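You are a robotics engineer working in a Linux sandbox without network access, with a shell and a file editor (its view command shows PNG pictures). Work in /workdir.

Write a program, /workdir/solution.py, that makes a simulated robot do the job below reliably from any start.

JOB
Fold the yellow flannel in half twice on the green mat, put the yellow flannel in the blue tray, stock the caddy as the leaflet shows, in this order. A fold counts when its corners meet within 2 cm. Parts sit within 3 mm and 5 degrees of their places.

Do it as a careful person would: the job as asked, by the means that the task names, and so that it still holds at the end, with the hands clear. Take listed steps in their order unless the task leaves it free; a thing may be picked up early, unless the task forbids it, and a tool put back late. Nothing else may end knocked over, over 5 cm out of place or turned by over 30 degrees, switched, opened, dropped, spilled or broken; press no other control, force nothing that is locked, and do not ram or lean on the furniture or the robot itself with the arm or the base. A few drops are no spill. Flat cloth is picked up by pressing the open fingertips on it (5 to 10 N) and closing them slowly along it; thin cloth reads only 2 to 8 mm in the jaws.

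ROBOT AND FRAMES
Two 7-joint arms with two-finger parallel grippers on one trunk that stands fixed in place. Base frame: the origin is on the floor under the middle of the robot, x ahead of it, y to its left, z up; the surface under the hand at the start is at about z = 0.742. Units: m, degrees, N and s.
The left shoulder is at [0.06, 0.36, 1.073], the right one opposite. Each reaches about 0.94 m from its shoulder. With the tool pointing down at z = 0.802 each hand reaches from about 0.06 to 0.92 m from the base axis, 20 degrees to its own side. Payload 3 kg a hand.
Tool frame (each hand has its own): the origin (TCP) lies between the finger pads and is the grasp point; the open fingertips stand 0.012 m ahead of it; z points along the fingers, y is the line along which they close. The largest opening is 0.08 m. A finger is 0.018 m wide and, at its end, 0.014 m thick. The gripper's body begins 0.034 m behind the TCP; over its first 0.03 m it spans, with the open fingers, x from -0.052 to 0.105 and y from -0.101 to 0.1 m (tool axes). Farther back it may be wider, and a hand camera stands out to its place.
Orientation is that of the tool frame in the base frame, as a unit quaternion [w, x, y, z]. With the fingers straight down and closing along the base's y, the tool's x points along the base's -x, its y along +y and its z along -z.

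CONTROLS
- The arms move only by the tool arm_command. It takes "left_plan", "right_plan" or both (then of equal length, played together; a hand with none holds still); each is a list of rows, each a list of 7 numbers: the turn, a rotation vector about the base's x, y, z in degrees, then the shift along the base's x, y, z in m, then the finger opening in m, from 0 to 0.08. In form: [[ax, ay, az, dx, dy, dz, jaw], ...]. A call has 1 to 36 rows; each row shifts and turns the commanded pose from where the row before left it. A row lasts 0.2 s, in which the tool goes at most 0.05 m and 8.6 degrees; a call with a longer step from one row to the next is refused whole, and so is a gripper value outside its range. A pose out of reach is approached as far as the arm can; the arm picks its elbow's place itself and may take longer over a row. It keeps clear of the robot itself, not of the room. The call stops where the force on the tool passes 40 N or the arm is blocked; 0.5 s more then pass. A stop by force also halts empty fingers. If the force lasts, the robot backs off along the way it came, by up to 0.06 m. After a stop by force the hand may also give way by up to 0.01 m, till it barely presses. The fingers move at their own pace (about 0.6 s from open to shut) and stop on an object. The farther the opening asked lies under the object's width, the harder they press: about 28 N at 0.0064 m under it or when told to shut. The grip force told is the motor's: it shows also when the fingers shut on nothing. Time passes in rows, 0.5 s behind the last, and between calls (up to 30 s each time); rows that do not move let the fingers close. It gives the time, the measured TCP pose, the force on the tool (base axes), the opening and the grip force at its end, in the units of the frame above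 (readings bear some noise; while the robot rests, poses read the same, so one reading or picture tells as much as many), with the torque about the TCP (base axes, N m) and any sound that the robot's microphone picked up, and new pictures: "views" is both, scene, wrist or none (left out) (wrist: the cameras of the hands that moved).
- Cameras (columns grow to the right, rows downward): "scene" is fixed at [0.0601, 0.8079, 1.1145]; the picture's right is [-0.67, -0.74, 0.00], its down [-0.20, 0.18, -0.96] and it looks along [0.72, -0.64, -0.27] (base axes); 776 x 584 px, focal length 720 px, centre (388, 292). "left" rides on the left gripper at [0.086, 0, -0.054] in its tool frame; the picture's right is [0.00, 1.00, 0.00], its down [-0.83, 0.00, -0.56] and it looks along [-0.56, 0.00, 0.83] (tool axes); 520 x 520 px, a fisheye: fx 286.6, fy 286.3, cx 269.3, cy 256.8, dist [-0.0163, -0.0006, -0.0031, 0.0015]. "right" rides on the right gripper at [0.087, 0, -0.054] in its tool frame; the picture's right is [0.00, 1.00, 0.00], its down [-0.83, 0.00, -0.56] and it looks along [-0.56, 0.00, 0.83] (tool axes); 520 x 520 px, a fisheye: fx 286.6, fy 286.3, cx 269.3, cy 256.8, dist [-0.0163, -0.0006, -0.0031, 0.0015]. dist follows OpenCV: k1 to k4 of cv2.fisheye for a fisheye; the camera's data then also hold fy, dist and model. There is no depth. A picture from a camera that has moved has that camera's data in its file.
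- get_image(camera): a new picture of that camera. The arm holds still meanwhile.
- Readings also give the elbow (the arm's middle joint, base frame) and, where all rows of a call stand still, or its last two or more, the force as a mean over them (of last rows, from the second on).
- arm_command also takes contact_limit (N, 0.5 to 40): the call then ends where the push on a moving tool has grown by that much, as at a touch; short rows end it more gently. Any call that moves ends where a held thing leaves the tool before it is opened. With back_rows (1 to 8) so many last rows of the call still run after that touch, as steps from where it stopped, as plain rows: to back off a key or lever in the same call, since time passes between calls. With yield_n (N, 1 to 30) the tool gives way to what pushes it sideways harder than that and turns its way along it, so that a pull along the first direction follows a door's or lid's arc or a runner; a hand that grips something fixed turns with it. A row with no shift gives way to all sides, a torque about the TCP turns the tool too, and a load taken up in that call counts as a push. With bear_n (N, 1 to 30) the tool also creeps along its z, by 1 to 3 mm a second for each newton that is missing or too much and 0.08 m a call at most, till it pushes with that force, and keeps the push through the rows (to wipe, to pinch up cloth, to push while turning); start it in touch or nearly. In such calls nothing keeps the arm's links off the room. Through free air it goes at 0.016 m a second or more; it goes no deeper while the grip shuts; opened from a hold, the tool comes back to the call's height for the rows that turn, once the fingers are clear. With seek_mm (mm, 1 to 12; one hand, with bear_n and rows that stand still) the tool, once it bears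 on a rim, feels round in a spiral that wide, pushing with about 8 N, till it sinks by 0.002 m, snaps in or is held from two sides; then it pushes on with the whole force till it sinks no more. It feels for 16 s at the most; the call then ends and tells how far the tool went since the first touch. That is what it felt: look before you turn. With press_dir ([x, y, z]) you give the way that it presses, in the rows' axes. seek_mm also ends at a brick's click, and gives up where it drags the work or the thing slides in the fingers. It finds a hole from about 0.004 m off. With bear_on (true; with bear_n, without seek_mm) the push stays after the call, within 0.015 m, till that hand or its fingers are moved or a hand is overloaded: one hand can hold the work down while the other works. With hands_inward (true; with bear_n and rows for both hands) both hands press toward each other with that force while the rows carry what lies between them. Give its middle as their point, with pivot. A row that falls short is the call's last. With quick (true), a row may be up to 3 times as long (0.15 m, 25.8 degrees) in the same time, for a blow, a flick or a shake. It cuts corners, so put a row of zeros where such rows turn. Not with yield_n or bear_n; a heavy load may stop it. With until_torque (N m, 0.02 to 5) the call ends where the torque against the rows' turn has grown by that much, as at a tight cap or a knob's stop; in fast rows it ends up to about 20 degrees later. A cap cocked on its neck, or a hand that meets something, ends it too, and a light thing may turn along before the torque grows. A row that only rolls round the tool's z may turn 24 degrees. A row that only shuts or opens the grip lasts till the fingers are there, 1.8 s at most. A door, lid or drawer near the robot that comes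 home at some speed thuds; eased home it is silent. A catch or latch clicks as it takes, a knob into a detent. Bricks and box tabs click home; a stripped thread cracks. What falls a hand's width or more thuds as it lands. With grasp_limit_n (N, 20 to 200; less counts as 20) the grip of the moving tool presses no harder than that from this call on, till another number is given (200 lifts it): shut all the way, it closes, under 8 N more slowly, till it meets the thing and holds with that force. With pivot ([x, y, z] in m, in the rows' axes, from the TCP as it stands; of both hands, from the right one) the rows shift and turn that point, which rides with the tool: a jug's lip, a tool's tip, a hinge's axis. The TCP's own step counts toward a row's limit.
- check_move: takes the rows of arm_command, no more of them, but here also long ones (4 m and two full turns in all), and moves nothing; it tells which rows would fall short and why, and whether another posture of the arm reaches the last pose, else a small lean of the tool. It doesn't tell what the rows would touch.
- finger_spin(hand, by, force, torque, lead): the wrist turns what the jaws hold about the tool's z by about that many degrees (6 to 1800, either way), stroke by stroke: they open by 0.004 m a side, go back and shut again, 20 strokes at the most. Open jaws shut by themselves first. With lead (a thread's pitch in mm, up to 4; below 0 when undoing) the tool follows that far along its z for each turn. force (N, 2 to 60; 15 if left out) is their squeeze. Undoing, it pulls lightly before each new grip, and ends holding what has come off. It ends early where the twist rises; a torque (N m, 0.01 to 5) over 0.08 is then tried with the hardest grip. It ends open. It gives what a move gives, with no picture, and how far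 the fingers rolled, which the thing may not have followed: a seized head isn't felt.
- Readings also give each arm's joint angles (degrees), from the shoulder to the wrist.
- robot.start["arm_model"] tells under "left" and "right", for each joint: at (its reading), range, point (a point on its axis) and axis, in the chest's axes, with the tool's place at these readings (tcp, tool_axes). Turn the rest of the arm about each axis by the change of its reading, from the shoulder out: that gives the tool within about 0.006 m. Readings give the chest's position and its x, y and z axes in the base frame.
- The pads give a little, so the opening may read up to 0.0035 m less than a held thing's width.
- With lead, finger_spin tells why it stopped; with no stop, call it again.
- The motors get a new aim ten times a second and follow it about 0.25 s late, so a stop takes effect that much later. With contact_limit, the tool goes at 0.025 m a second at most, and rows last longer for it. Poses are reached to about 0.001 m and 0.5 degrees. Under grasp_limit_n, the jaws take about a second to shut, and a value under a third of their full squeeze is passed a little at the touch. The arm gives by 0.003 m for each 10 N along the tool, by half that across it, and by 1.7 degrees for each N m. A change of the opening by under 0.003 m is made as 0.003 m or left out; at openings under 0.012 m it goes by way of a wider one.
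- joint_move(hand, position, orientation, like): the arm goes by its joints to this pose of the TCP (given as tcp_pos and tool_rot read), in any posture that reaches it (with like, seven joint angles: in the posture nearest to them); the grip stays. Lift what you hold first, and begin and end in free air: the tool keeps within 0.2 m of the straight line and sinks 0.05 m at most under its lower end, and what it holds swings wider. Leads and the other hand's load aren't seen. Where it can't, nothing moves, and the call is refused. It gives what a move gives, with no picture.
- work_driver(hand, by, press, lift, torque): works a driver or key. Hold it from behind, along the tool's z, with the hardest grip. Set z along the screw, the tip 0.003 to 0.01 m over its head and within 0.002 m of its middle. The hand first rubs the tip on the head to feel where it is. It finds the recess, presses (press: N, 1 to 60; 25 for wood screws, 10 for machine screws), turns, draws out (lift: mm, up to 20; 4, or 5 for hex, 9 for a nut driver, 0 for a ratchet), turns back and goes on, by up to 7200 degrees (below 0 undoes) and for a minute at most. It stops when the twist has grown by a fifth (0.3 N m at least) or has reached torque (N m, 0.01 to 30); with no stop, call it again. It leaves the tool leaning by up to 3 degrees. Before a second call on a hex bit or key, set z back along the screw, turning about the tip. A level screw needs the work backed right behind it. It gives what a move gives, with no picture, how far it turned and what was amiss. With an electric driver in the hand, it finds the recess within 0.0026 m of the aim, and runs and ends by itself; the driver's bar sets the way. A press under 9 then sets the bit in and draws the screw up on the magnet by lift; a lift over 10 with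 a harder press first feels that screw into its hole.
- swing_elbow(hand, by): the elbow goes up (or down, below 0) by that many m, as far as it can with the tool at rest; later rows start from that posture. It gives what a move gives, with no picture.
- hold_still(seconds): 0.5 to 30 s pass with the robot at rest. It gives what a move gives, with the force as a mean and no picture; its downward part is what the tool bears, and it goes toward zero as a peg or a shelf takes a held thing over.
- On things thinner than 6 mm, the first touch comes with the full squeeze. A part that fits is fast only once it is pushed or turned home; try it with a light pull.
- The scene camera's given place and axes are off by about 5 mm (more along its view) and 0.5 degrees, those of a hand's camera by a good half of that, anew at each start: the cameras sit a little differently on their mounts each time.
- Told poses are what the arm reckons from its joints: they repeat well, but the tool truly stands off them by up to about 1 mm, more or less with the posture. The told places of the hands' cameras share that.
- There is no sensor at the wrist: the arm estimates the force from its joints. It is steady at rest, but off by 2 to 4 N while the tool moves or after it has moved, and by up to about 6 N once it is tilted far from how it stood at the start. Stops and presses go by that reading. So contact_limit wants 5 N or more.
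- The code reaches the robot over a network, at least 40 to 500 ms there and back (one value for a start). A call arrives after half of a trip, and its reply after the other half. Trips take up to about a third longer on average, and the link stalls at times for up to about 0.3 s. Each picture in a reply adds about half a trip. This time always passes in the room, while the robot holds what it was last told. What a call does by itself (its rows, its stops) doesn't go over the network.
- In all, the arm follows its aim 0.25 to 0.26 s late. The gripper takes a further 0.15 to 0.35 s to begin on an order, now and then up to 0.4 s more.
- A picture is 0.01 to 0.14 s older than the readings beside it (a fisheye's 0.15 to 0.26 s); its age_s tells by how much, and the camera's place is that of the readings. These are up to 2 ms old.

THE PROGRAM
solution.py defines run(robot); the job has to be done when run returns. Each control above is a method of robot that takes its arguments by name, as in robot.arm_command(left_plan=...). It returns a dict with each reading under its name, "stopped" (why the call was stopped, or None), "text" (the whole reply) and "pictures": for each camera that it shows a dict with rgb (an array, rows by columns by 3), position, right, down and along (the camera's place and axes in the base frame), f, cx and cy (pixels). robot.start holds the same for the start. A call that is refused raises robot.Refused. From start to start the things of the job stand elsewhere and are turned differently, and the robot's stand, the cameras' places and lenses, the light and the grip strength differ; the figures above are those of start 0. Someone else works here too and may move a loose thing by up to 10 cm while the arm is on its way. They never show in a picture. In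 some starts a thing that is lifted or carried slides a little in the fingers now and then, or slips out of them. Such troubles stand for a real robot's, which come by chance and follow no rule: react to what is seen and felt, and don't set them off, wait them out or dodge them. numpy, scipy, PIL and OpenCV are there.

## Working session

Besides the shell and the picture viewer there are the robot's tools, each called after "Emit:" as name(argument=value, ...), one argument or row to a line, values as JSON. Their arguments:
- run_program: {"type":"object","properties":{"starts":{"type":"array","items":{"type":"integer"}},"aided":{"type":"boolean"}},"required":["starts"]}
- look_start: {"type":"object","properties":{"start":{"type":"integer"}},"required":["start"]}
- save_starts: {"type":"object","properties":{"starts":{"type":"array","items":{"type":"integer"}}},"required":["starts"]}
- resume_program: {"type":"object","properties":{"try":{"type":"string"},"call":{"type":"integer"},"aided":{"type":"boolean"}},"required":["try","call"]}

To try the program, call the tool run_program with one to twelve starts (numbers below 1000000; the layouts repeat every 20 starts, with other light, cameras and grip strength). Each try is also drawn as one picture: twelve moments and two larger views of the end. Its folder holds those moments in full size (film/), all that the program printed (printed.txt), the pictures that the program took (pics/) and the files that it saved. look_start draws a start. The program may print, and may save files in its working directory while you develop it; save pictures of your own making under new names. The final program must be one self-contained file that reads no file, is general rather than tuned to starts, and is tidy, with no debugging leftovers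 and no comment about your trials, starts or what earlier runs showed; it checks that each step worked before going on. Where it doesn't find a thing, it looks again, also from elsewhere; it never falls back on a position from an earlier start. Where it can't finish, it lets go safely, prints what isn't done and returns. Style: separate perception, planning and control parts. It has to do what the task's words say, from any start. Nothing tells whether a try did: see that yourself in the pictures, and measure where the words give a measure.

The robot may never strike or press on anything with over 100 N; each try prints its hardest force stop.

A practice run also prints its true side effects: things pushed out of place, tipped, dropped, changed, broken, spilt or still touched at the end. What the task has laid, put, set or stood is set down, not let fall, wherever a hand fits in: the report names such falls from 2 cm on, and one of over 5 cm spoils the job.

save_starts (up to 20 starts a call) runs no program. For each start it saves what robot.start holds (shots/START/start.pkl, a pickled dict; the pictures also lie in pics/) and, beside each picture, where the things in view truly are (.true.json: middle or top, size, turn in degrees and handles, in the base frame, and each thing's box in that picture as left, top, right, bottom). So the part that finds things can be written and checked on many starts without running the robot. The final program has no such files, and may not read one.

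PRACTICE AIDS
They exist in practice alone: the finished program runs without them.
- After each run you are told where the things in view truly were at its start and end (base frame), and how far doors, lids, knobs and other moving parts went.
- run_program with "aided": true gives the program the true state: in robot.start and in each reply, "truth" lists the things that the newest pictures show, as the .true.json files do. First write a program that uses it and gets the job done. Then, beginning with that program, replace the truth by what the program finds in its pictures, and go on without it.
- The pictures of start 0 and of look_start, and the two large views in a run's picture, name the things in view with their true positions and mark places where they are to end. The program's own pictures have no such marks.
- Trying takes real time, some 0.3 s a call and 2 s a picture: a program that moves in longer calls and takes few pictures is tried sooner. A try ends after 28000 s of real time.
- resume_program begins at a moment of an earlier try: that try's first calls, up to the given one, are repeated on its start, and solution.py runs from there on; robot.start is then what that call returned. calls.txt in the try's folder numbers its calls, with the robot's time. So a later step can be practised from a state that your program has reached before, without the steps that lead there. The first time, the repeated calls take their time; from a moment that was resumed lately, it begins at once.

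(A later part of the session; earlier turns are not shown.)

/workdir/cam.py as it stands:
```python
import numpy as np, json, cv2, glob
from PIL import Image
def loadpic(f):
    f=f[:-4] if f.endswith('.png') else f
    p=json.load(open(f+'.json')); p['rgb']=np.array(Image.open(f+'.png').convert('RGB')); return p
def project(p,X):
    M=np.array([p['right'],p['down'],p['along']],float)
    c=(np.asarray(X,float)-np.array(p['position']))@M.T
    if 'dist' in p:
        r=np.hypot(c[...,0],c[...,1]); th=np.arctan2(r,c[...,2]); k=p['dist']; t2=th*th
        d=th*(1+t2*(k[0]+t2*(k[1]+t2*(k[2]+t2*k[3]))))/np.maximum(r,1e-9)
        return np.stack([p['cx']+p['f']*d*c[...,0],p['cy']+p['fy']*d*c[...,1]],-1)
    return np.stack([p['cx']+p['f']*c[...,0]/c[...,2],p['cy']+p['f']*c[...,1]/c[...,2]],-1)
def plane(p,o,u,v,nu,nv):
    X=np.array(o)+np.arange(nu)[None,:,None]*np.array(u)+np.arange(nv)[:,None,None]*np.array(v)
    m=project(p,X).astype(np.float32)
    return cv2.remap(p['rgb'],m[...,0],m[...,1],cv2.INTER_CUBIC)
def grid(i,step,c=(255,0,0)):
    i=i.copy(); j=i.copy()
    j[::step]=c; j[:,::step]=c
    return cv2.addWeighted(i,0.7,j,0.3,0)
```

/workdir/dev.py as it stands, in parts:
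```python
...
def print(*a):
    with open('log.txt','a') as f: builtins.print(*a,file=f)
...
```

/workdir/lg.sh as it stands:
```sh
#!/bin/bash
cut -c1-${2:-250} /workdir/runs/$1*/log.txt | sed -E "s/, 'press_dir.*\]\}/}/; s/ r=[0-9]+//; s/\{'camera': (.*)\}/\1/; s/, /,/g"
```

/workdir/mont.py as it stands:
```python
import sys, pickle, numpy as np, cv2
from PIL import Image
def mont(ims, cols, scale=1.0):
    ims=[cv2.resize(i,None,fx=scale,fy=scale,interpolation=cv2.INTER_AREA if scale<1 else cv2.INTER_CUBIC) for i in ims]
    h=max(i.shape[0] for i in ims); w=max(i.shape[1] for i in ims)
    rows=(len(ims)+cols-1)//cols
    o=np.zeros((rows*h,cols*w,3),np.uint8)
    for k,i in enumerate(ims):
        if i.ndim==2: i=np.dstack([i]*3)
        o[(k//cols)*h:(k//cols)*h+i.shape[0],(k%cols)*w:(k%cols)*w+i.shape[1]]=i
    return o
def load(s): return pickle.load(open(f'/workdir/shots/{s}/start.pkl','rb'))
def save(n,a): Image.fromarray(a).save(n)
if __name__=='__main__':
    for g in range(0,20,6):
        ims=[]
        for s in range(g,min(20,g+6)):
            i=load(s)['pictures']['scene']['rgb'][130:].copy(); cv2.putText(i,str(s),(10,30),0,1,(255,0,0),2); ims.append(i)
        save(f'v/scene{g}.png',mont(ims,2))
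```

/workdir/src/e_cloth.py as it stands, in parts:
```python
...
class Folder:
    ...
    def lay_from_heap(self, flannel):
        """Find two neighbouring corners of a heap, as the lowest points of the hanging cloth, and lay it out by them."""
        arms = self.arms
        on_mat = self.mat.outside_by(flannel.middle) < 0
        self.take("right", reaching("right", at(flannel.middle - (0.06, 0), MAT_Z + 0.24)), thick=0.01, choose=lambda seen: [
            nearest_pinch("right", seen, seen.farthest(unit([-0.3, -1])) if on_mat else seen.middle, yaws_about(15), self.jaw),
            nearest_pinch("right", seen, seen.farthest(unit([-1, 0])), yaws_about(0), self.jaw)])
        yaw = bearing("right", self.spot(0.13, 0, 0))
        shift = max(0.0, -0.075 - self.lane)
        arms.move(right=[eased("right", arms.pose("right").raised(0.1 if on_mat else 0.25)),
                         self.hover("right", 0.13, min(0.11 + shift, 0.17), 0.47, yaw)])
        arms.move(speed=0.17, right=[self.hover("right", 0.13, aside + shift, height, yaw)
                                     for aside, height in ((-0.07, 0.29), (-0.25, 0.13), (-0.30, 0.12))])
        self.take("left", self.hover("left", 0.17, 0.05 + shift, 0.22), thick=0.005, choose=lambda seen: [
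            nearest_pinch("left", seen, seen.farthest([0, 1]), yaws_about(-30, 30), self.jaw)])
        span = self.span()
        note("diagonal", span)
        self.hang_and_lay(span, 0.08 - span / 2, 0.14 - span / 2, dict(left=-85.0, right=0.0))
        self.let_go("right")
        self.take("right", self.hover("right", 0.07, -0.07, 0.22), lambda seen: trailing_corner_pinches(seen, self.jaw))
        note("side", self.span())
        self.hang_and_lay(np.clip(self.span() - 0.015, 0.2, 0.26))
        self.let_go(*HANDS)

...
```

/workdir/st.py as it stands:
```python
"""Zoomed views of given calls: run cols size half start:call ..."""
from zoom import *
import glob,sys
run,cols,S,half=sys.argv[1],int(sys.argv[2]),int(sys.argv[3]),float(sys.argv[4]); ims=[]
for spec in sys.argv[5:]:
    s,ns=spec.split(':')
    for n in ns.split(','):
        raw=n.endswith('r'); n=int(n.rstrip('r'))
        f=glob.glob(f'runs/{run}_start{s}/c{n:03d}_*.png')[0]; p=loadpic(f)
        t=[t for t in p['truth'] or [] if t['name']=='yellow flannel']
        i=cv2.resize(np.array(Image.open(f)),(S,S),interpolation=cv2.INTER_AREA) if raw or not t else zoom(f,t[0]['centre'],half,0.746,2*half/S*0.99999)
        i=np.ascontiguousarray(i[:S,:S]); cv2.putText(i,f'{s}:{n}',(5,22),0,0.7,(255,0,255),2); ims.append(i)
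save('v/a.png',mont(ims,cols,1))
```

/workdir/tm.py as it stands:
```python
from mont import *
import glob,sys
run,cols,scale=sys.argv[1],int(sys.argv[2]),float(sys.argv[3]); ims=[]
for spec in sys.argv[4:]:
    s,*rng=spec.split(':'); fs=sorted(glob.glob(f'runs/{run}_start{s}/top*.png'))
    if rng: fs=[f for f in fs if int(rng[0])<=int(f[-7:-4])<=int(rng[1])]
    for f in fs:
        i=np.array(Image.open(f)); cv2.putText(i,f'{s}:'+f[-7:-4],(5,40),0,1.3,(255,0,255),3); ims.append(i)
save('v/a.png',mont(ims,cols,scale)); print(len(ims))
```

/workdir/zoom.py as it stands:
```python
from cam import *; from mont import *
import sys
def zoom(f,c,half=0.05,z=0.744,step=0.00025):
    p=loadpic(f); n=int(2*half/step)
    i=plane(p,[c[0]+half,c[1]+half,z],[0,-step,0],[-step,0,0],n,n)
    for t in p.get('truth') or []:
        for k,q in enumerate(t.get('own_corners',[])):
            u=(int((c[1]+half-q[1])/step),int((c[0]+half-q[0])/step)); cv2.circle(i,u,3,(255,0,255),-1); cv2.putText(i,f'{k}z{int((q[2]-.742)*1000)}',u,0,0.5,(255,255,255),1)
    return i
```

View /workdir/v/a.png

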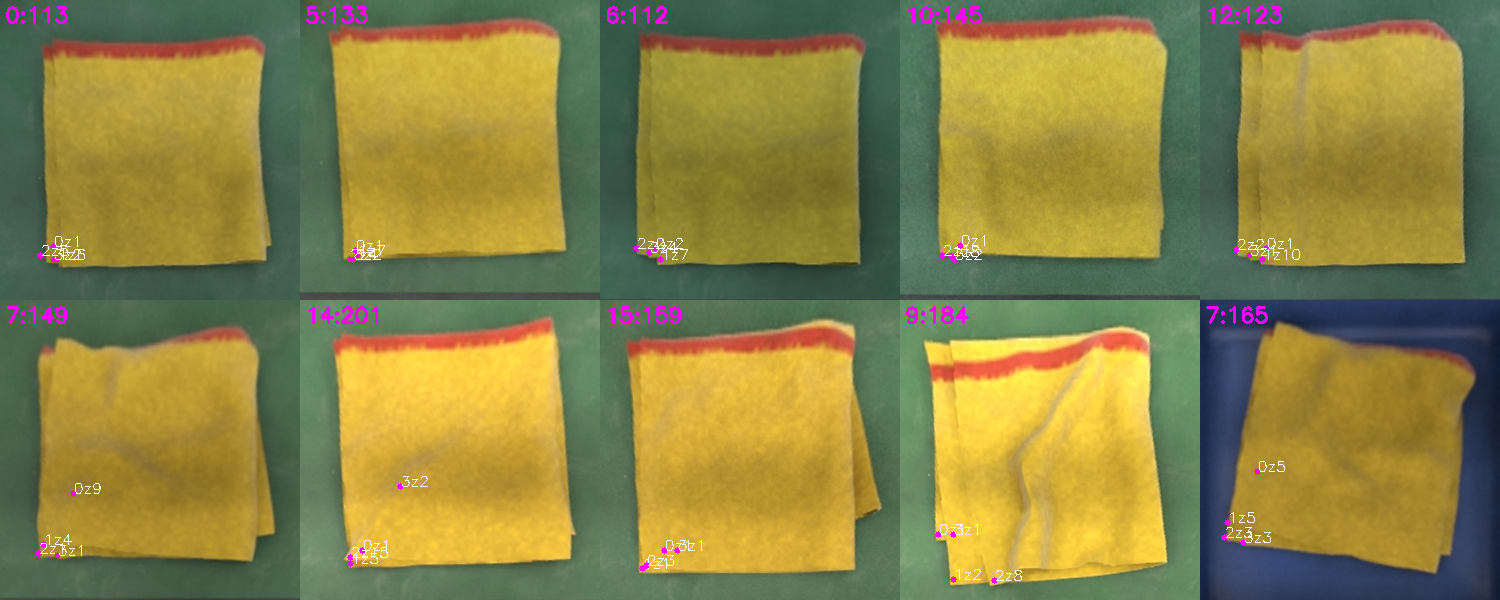

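```bash
cd /workdir; python3 - <<'E'
from zoom import *
import glob,re
ims=[]
for s in (0,5,6,10,7,14,15,18,9,12):
    L=open(f'runs/057_start{s}/log.txt').read().split('\n'); k=[i for i,l in enumerate(L) if 'take_open_edge>see>look' in l][0]
    n=int(re.match(r'\[(\d+)',L[k]).group(1))
    rows=[l for l in L[k+1:k+9] if re.search('pinch|level',l)][:5]
    P=[np.array(eval(re.search(r'l:(\[.*?\])',l).group(1))) for l in rows if 'l:[' in l]
    print(s,[re.sub(r'.*>(\w+) t=.*l:(\[.*?\]) F(\[.*?\]) (w\S+).*',r'\1\2\3\4',l).replace(', ',',') for l in rows[1:4]])
    c=P[1]; i=zoom(f'runs/057_start{s}/c{n:03d}_left.png',[c[0]+0.01,c[1],0],0.045,0.743,0.0003).copy()
    for y in (-1,1): cv2.line(i,(int(150+y*0.0195/0.0003),183),(int(150+y*0.0335/0.0003),183),(255,0,255),1)
    cv2.putText(i,str(s),(5,20),0,0.7,(255,0,255),2); ims.append(i[60:260])
save('v/a.png',mont(ims,5,1))
E
tail -n 32 runs/057_start18/log.txt | grep '^\[' | tail -n 9 | cut -c1-260
```

```text
0 ['pinch[0.5783,-0.0568,0.7585][0.1,2.6,7.4]w0.0035', 'pinch[0.5777,-0.0563,0.7656][0.4,0.4,-1.3]w0.0034']
5 ['level[0.5765,-0.1556,0.7573][-1.4,0.9,6.0]w0.039', 'pinch[0.5771,-0.156,0.7569][-0.8,0.4,9.7]w0.005', 'pinch[0.5762,-0.1544,0.7641][0.4,0.5,0.4]w0.0045']
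6 ['level[0.5748,0.0477,0.7572][-9.9,3.8,16.2]w0.0393', 'level[0.5751,0.0475,0.7574][-1.1,0.4,5.6]w0.0389', 'level[0.5752,0.0476,0.7573][-2.5,0.2,8.0]w0.0389']
10 ['pinch[0.5758,-0.157,0.756][-1.2,-3.5,7.8]w0.0039', 'pinch[0.575,-0.1538,0.7621][-1.3,-2.0,-1.2]w0.0039']
7 ['pinch[0.6263,-0.1214,0.7566][0.3,2.3,10.3]w0.0027', 'pinch[0.6252,-0.119,0.7635][1.1,1.3,-3.0]w0.0027']
14 ['level[0.5783,-0.1562,0.7587][0.5,0.9,3.8]w0.0381', 'level[0.5785,-0.1568,0.7587][-0.1,2.2,8.7]w0.0391', 'level[0.5786,-0.1569,0.7584][0.7,0.9,8.9]w0.0391']
15 ['level[0.5749,-0.106,0.757][-1.5,2.7,8.9]w0.0389', 'pinch[0.5752,-0.1076,0.7569][-0.6,-0.1,10.8]w0.0037', 'pinch[0.5756,-0.1048,0.7634][-0.3,-1.0,-2.0]w0.0036']
18 ['pinch[0.5784,-0.0032,0.7585][1.7,0.5,9.1]w0.0045', 'pinch[0.5776,-0.0021,0.7669][-0.2,1.3,0.0]w0.0038']
9 ['level[0.5798,-0.1556,0.7585][-2.5,3.6,9.3]w0.0391', 'pinch[0.5812,-0.155,0.7585][0.8,2.5,6.9]w0.0', 'pinch[0.5803,-0.1552,0.7675][-0.5,0.0,0.0]w0.0']
12 ['pinch[0.5762,0.041,0.758][0.8,-4.2,9.4]w0.0', 'pinch[0.5764,0.0441,0.7669][2.2,0.9,-0.3]w0.0', 'pinch False']
[198] fold_second>lay_folded>grip t=384.8 r=9   l:[0.7143, 0.1277, 0.7757] F[-0.2, 0.4, -0.4] w0.0198 g0.1 r:[0.7145, -0.0172, 0.7748] F[-1.7, 3.1, -2.7] w0.0202 g0.1
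[199] lay_folded>move>head_for t=385.6 r=5   l:[0.7313, 0.1275, 0.7754] F[-1.9, -1.1, 0.6] w0.0198 g0.1 r:[0.7167, -0.0169, 0.7749] F[-0.7, 2.6, -3.2] w0.0202 g0.1
[200] fold_and_stow>put_down>grip t=386.8 r=4   l:[0.7316, 0.128, 0.7754] F[-0.3, -0.1, -0.9] w0.0499 g0.1
[201] fold_and_stow>put_down>head_for t=390.6 r=16   l:[0.5223, 0.3539, 1.0029] F[-2.4, 0.1, 0.4] w0.0499 g0.0
[202] fold_and_stow>put_down>grip t=392.2 r=4   r:[0.7168, -0.0168, 0.7753] F[0.1, 1.5, -2.1] w0.0502 g0.1
[203] fold_and_stow>put_down>head_for t=395.9 r=3   r:[0.5236, -0.3652, 1.002] F[0.2, 2.4, 0.3] w0.0502 g0.0
```

View /workdir/v/a.png

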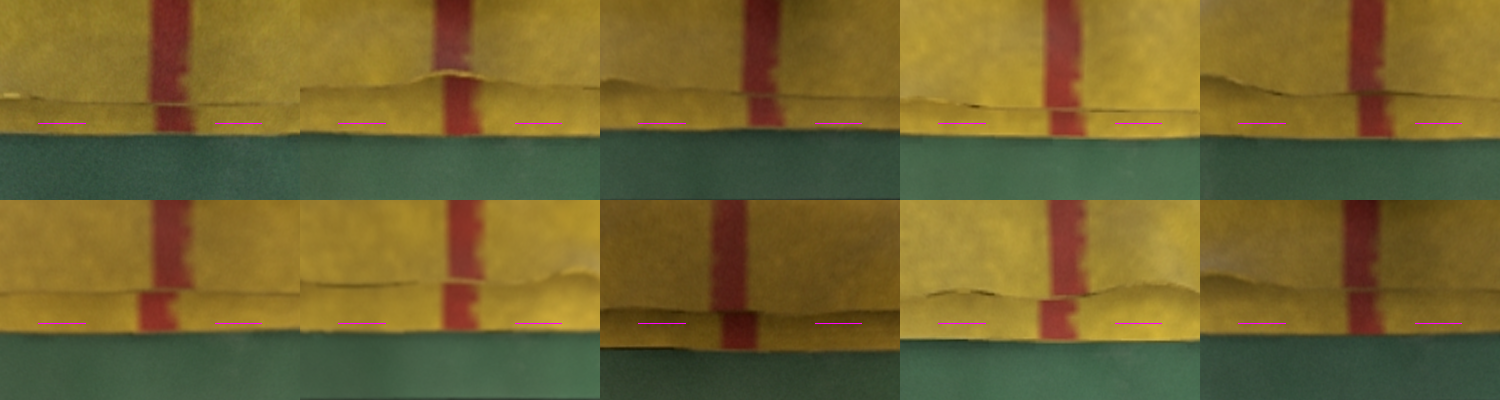

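```bash
cd /workdir; python3 st.py 057 4 380 0.1 9:164r,172r 12:103r,111r 14:189r 15:147r 7:137r 18:190r; cp v/a.png v/b.png; python3 tm.py 057 8 0.34 17 2; grep -E '^\[19[1-9]' runs/057_start18/log.txt | cut -c1-230; grep -E 'arm_command|hold' runs/057_start18/calls.txt | sed -n '/^19[5-9]/p' | cut -c1-400
```

```text
40
[191] touch_down>move>head_for t=367.4 r=14   r:[0.7209, -0.0025, 0.7616] F[-2.0, 1.3, -2.3] w0.0394 g0.2
[192] pinch>touch_down>press t=369.3 r=6 {'bear_n': 9.0, 'press_dir': [0.0, 0.0, -1.0]}  r:[0.7205, -0.0024, 0.7568] F[-0.8, 1.7, 2.1] w0.0384 g0.0
[193] fold_and_stow>fold_second>pinch t=371.9 r=8 {'bear_n': 9.0, 'press_dir': [0.0, 0.0, -1.0]}  r:[0.7208, -0.0037, 0.7568] F[-1.4, -0.6, 9.1] w0.0134 g4.1
[194] fold_and_stow>fold_second>pinch t=373.9 r=9   r:[0.7191, -0.0021, 0.7642] F[0.3, 0.9, -1.8] w0.0051 g22.1
[195] fold_second>first_possible>possible t= r=1  
[196] fold_second>move>head_for t=377.6 r=26   l:[0.5137, 0.126, 0.9316] F[-0.3, -1.4, 0.1] w0.0038 g8.1 r:[0.513, -0.0183, 0.9317] F[-0.2, 3.8, -1.5] w0.0022 g12.0
[197] carry>move>head_for t=383.6 r=39   l:[0.7144, 0.1276, 0.7755] F[1.0, -0.6, -0.2] w0.0038 g7.2 r:[0.7146, -0.0165, 0.7745] F[-0.8, 3.4, -3.1] w0.0022 g11.1
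[198] fold_second>lay_folded>grip t=384.8 r=9   l:[0.7143, 0.1277, 0.7757] F[-0.2, 0.4, -0.4] w0.0198 g0.1 r:[0.7145, -0.0172, 0.7748] F[-1.7, 3.1, -2.7] w0.0202 g0.1
[199] lay_folded>move>head_for t=385.6 r=5   l:[0.7313, 0.1275, 0.7754] F[-1.9, -1.1, 0.6] w0.0198 g0.1 r:[0.7167, -0.0169, 0.7749] F[-0.7, 2.6, -3.2] w0.0202 g0.1
196 377.6 s arm_command
197 383.6 s arm_command
198 384.8 s arm_command
199 385.6 s arm_command
```

View /workdir/v/b.png

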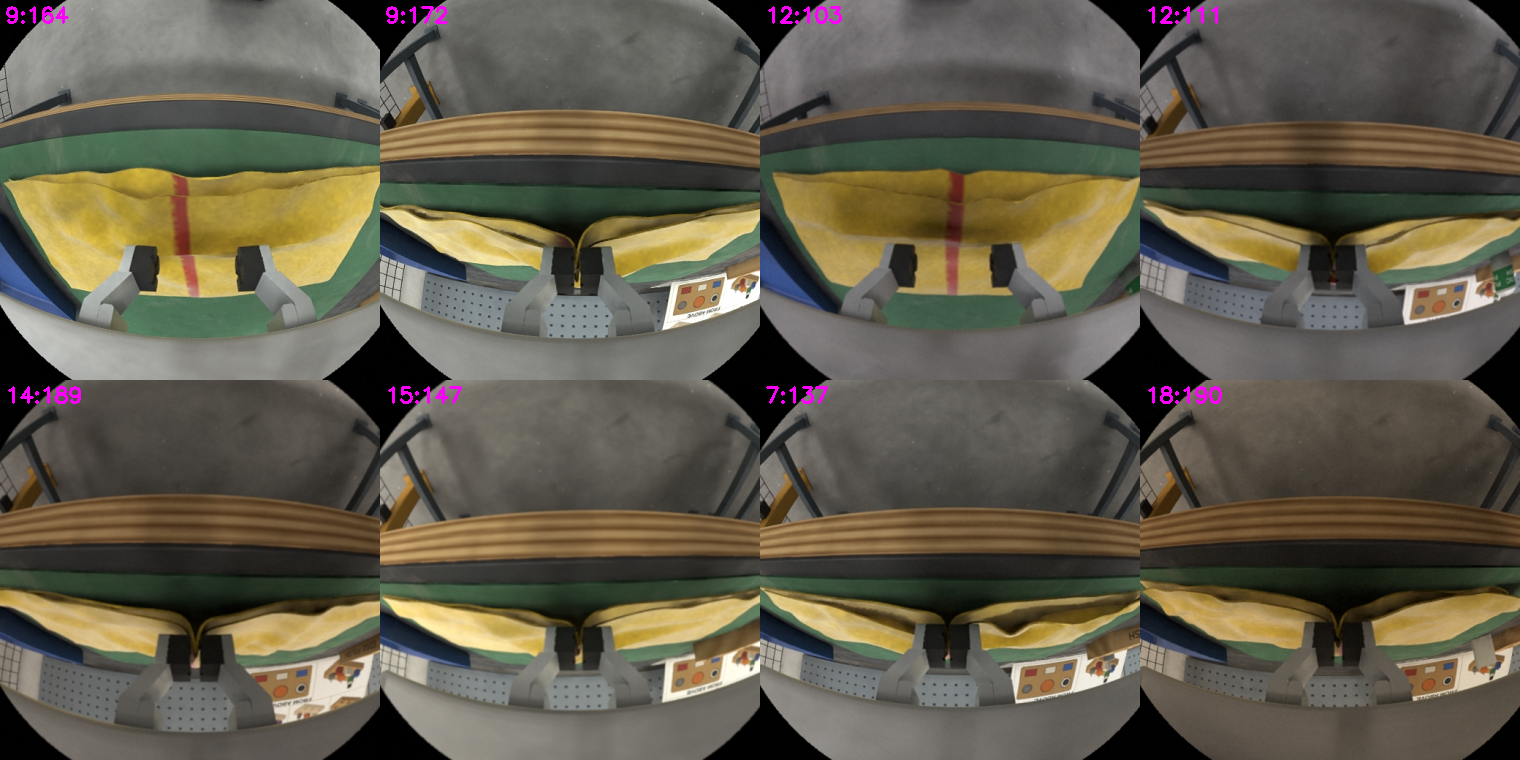

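View /workdir/v/a.png

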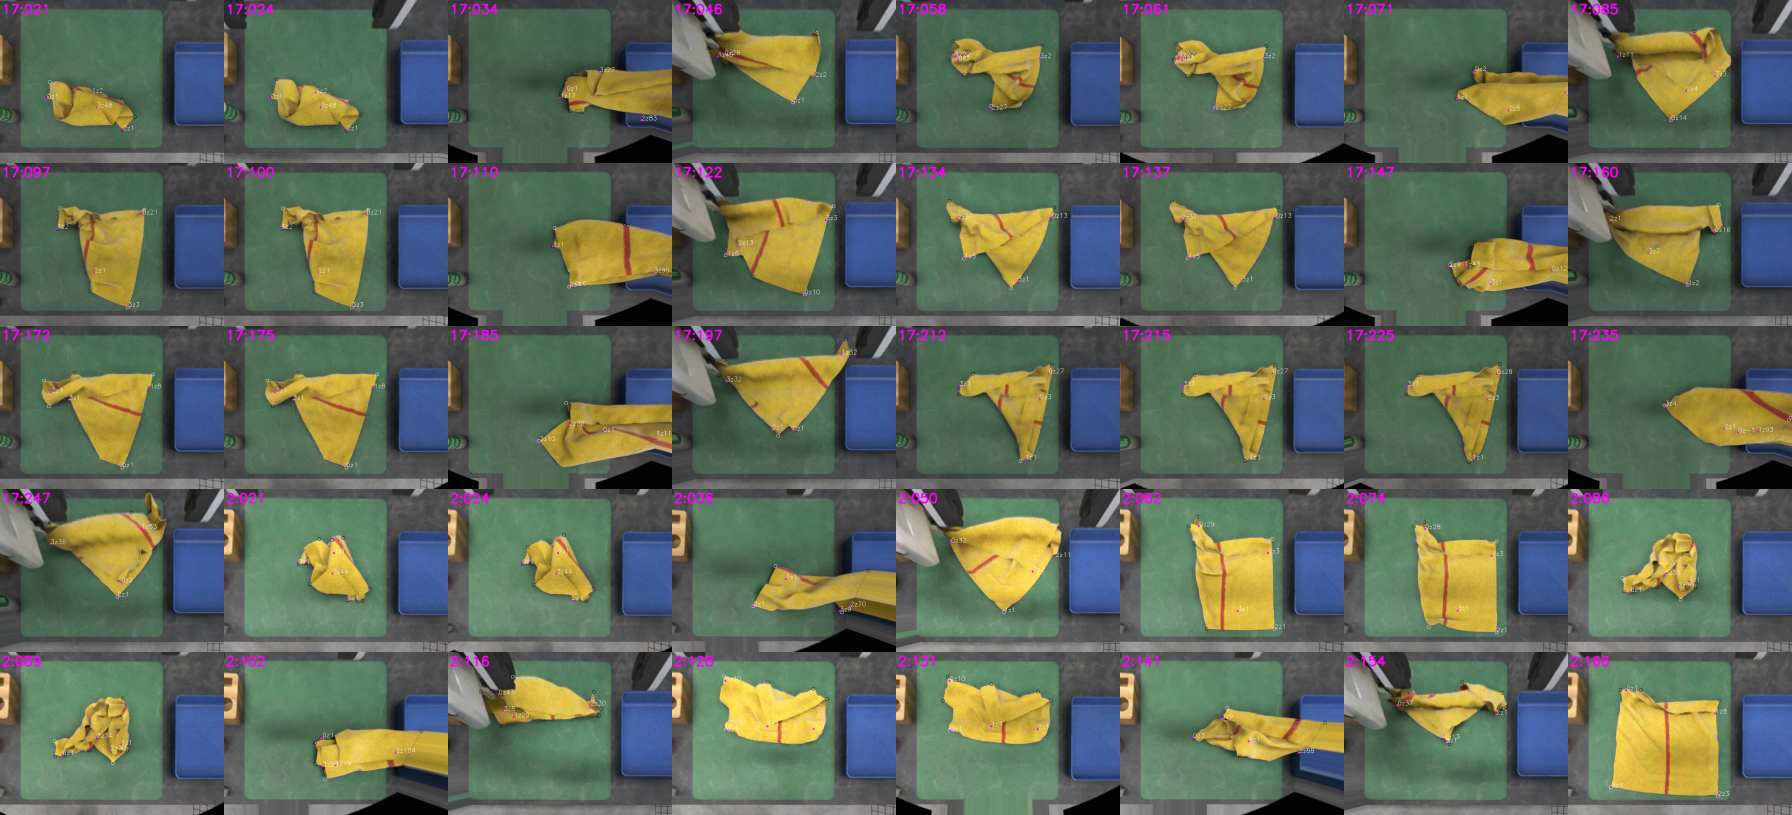

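```bash
cd /workdir; python3 tm.py 057 5 0.55 17:97:247 | tail -1; grep -E 'diagonal|side' runs/057_start17/log.txt | tr '\n' ' '; grep -E 'take>pinch t' runs/057_start17/log.txt | grep -v bear | sed -E 's/ r=[0-9]+//; s/F\[.*\] w/w/' | cut -c1-110; grep -h -E 'diagonal|^open' runs/057_start*/log.txt | cut -c1-14 | tr '\n' ' ' | sed 's/diagonal/d/g; s/open/o/g'
```

```text
17
diagonal 0.2625 side 0.2146 diagonal 0.2602 side 0.2116 diagonal 0.2927 side 0.2832 diagonal 0.2764 side 0.2359 diagonal 0.3286 side 0.1962 diagonal 0.3063 side 0.2204 [29] lay_from_heap>take>pinch t=44.6   r:[0.694, -0.116, 0.7641] w0.002 g20.4
[39] lay_from_heap>take>pinch t=67.3   l:[0.7513, -0.1093, 0.7677] w0.0043 g19.6
[51] lay_from_heap>take>pinch t=91.6   r:[0.7712, -0.1057, 0.7624] w0.0027 g5.2
[66] lay_from_heap>take>pinch t=120.1   r:[0.8083, -0.1525, 0.7635] w0.003 g2.8
[78] lay_from_heap>take>pinch t=145.3   l:[0.7535, -0.1138, 0.766] w0.003 g4.3
[90] lay_from_heap>take>pinch t=171.4   r:[0.716, -0.0642, 0.7627] w0.003 g2.5
[105] lay_from_heap>take>pinch t=202.0   r:[0.646, -0.1251, 0.7632] w0.0025 g19.9
[115] lay_from_heap>take>pinch t=223.6   l:[0.7928, -0.0843, 0.7661] w0.003 g4.0
[127] lay_from_heap>take>pinch t=248.1   r:[0.6842, -0.1313, 0.7638] w0.0027 g3.5
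[142] lay_from_heap>take>pinch t=277.8   r:[0.8778, -0.1929, 0.7647] w0.0035 g19.9
[153] lay_from_heap>take>pinch t=300.9   l:[0.7243, -0.0968, 0.7643] w0.0025 g19.7
[165] lay_from_heap>take>pinch t=326.4   r:[0.7144, -0.0939, 0.7623] w0.003 g4.4
[180] lay_from_heap>take>pinch t=356.8   r:[0.8635, -0.1774, 0.7649] w0.0047 g19.7
[190] lay_from_heap>take>pinch t=378.8   l:[0.6828, -0.0455, 0.7631] w0.003 g5.2
[205] lay_from_heap>take>pinch t=407.9   r:[0.7507, -0.0714, 0.7621] w0.0035 g6.1
[220] lay_from_heap>take>pinch t=438.8   r:[0.6864, -0.1497, 0.7632] w0.0008 g0.1
[230] lay_from_heap>take>pinch t=455.3   r:[0.693, -0.1488, 0.7643] w0.0025 g19.7
[240] lay_from_heap>take>pinch t=477.7   l:[0.7909, -0.069, 0.7651] w0.003 g5.3
[253] lay_from_heap>take>pinch t=504.6   r:[0.7574, -0.1044, 0.7624] w0.0035 g4.9
o 0.2151 d 0.274 o 0.7792 o 0.8938 o 0.2881 d 0.298 o 0.2948 d 0.322 o 0.7267 o 0.9226 o 0.2285 d 0.324 o 0.7198 o 0.8858 o 0.2358 d 0.276 o 0.3318 d 0.261 o 0.353 d 0.288 o 0.64 o 0.8822 o 0.8818 o 0.2427 d 0.264 o 0.4247 d 0.308 o 0.6207 o 0.8249 o 0.8971 o 0.2314 d 0.262 o 0.324 d 0.260 o 0.4654 d 0.292 o 0.4141 d 0.276 o 0.5046 d 0.328 o 0.3597 d 0.306 o 0.2546 d 0.288 o 0.4606 d 0.279 o 0.3537 d 0.285 o 0.6678 o 0.8704 o 0.8832 o 0.2349 d 0.271 o 0.6106 o 0.6123 o 0.2574 d 0.245 o 0.4615 d 0.291 o 0.8445 o 0.2586 d 0.322 o 0.7827 o 0.8982 o 0.2387 d 0.257 o 0.6252 o 0.8803 o 0.2645 d 0.305 o 0.4695 d 0.335 o 0.7357 o 0.8588 o 0.2548 d 0.272 o 0.3528 d 0.290 o 0.6361 o 0.8441 o 0.8796 
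```

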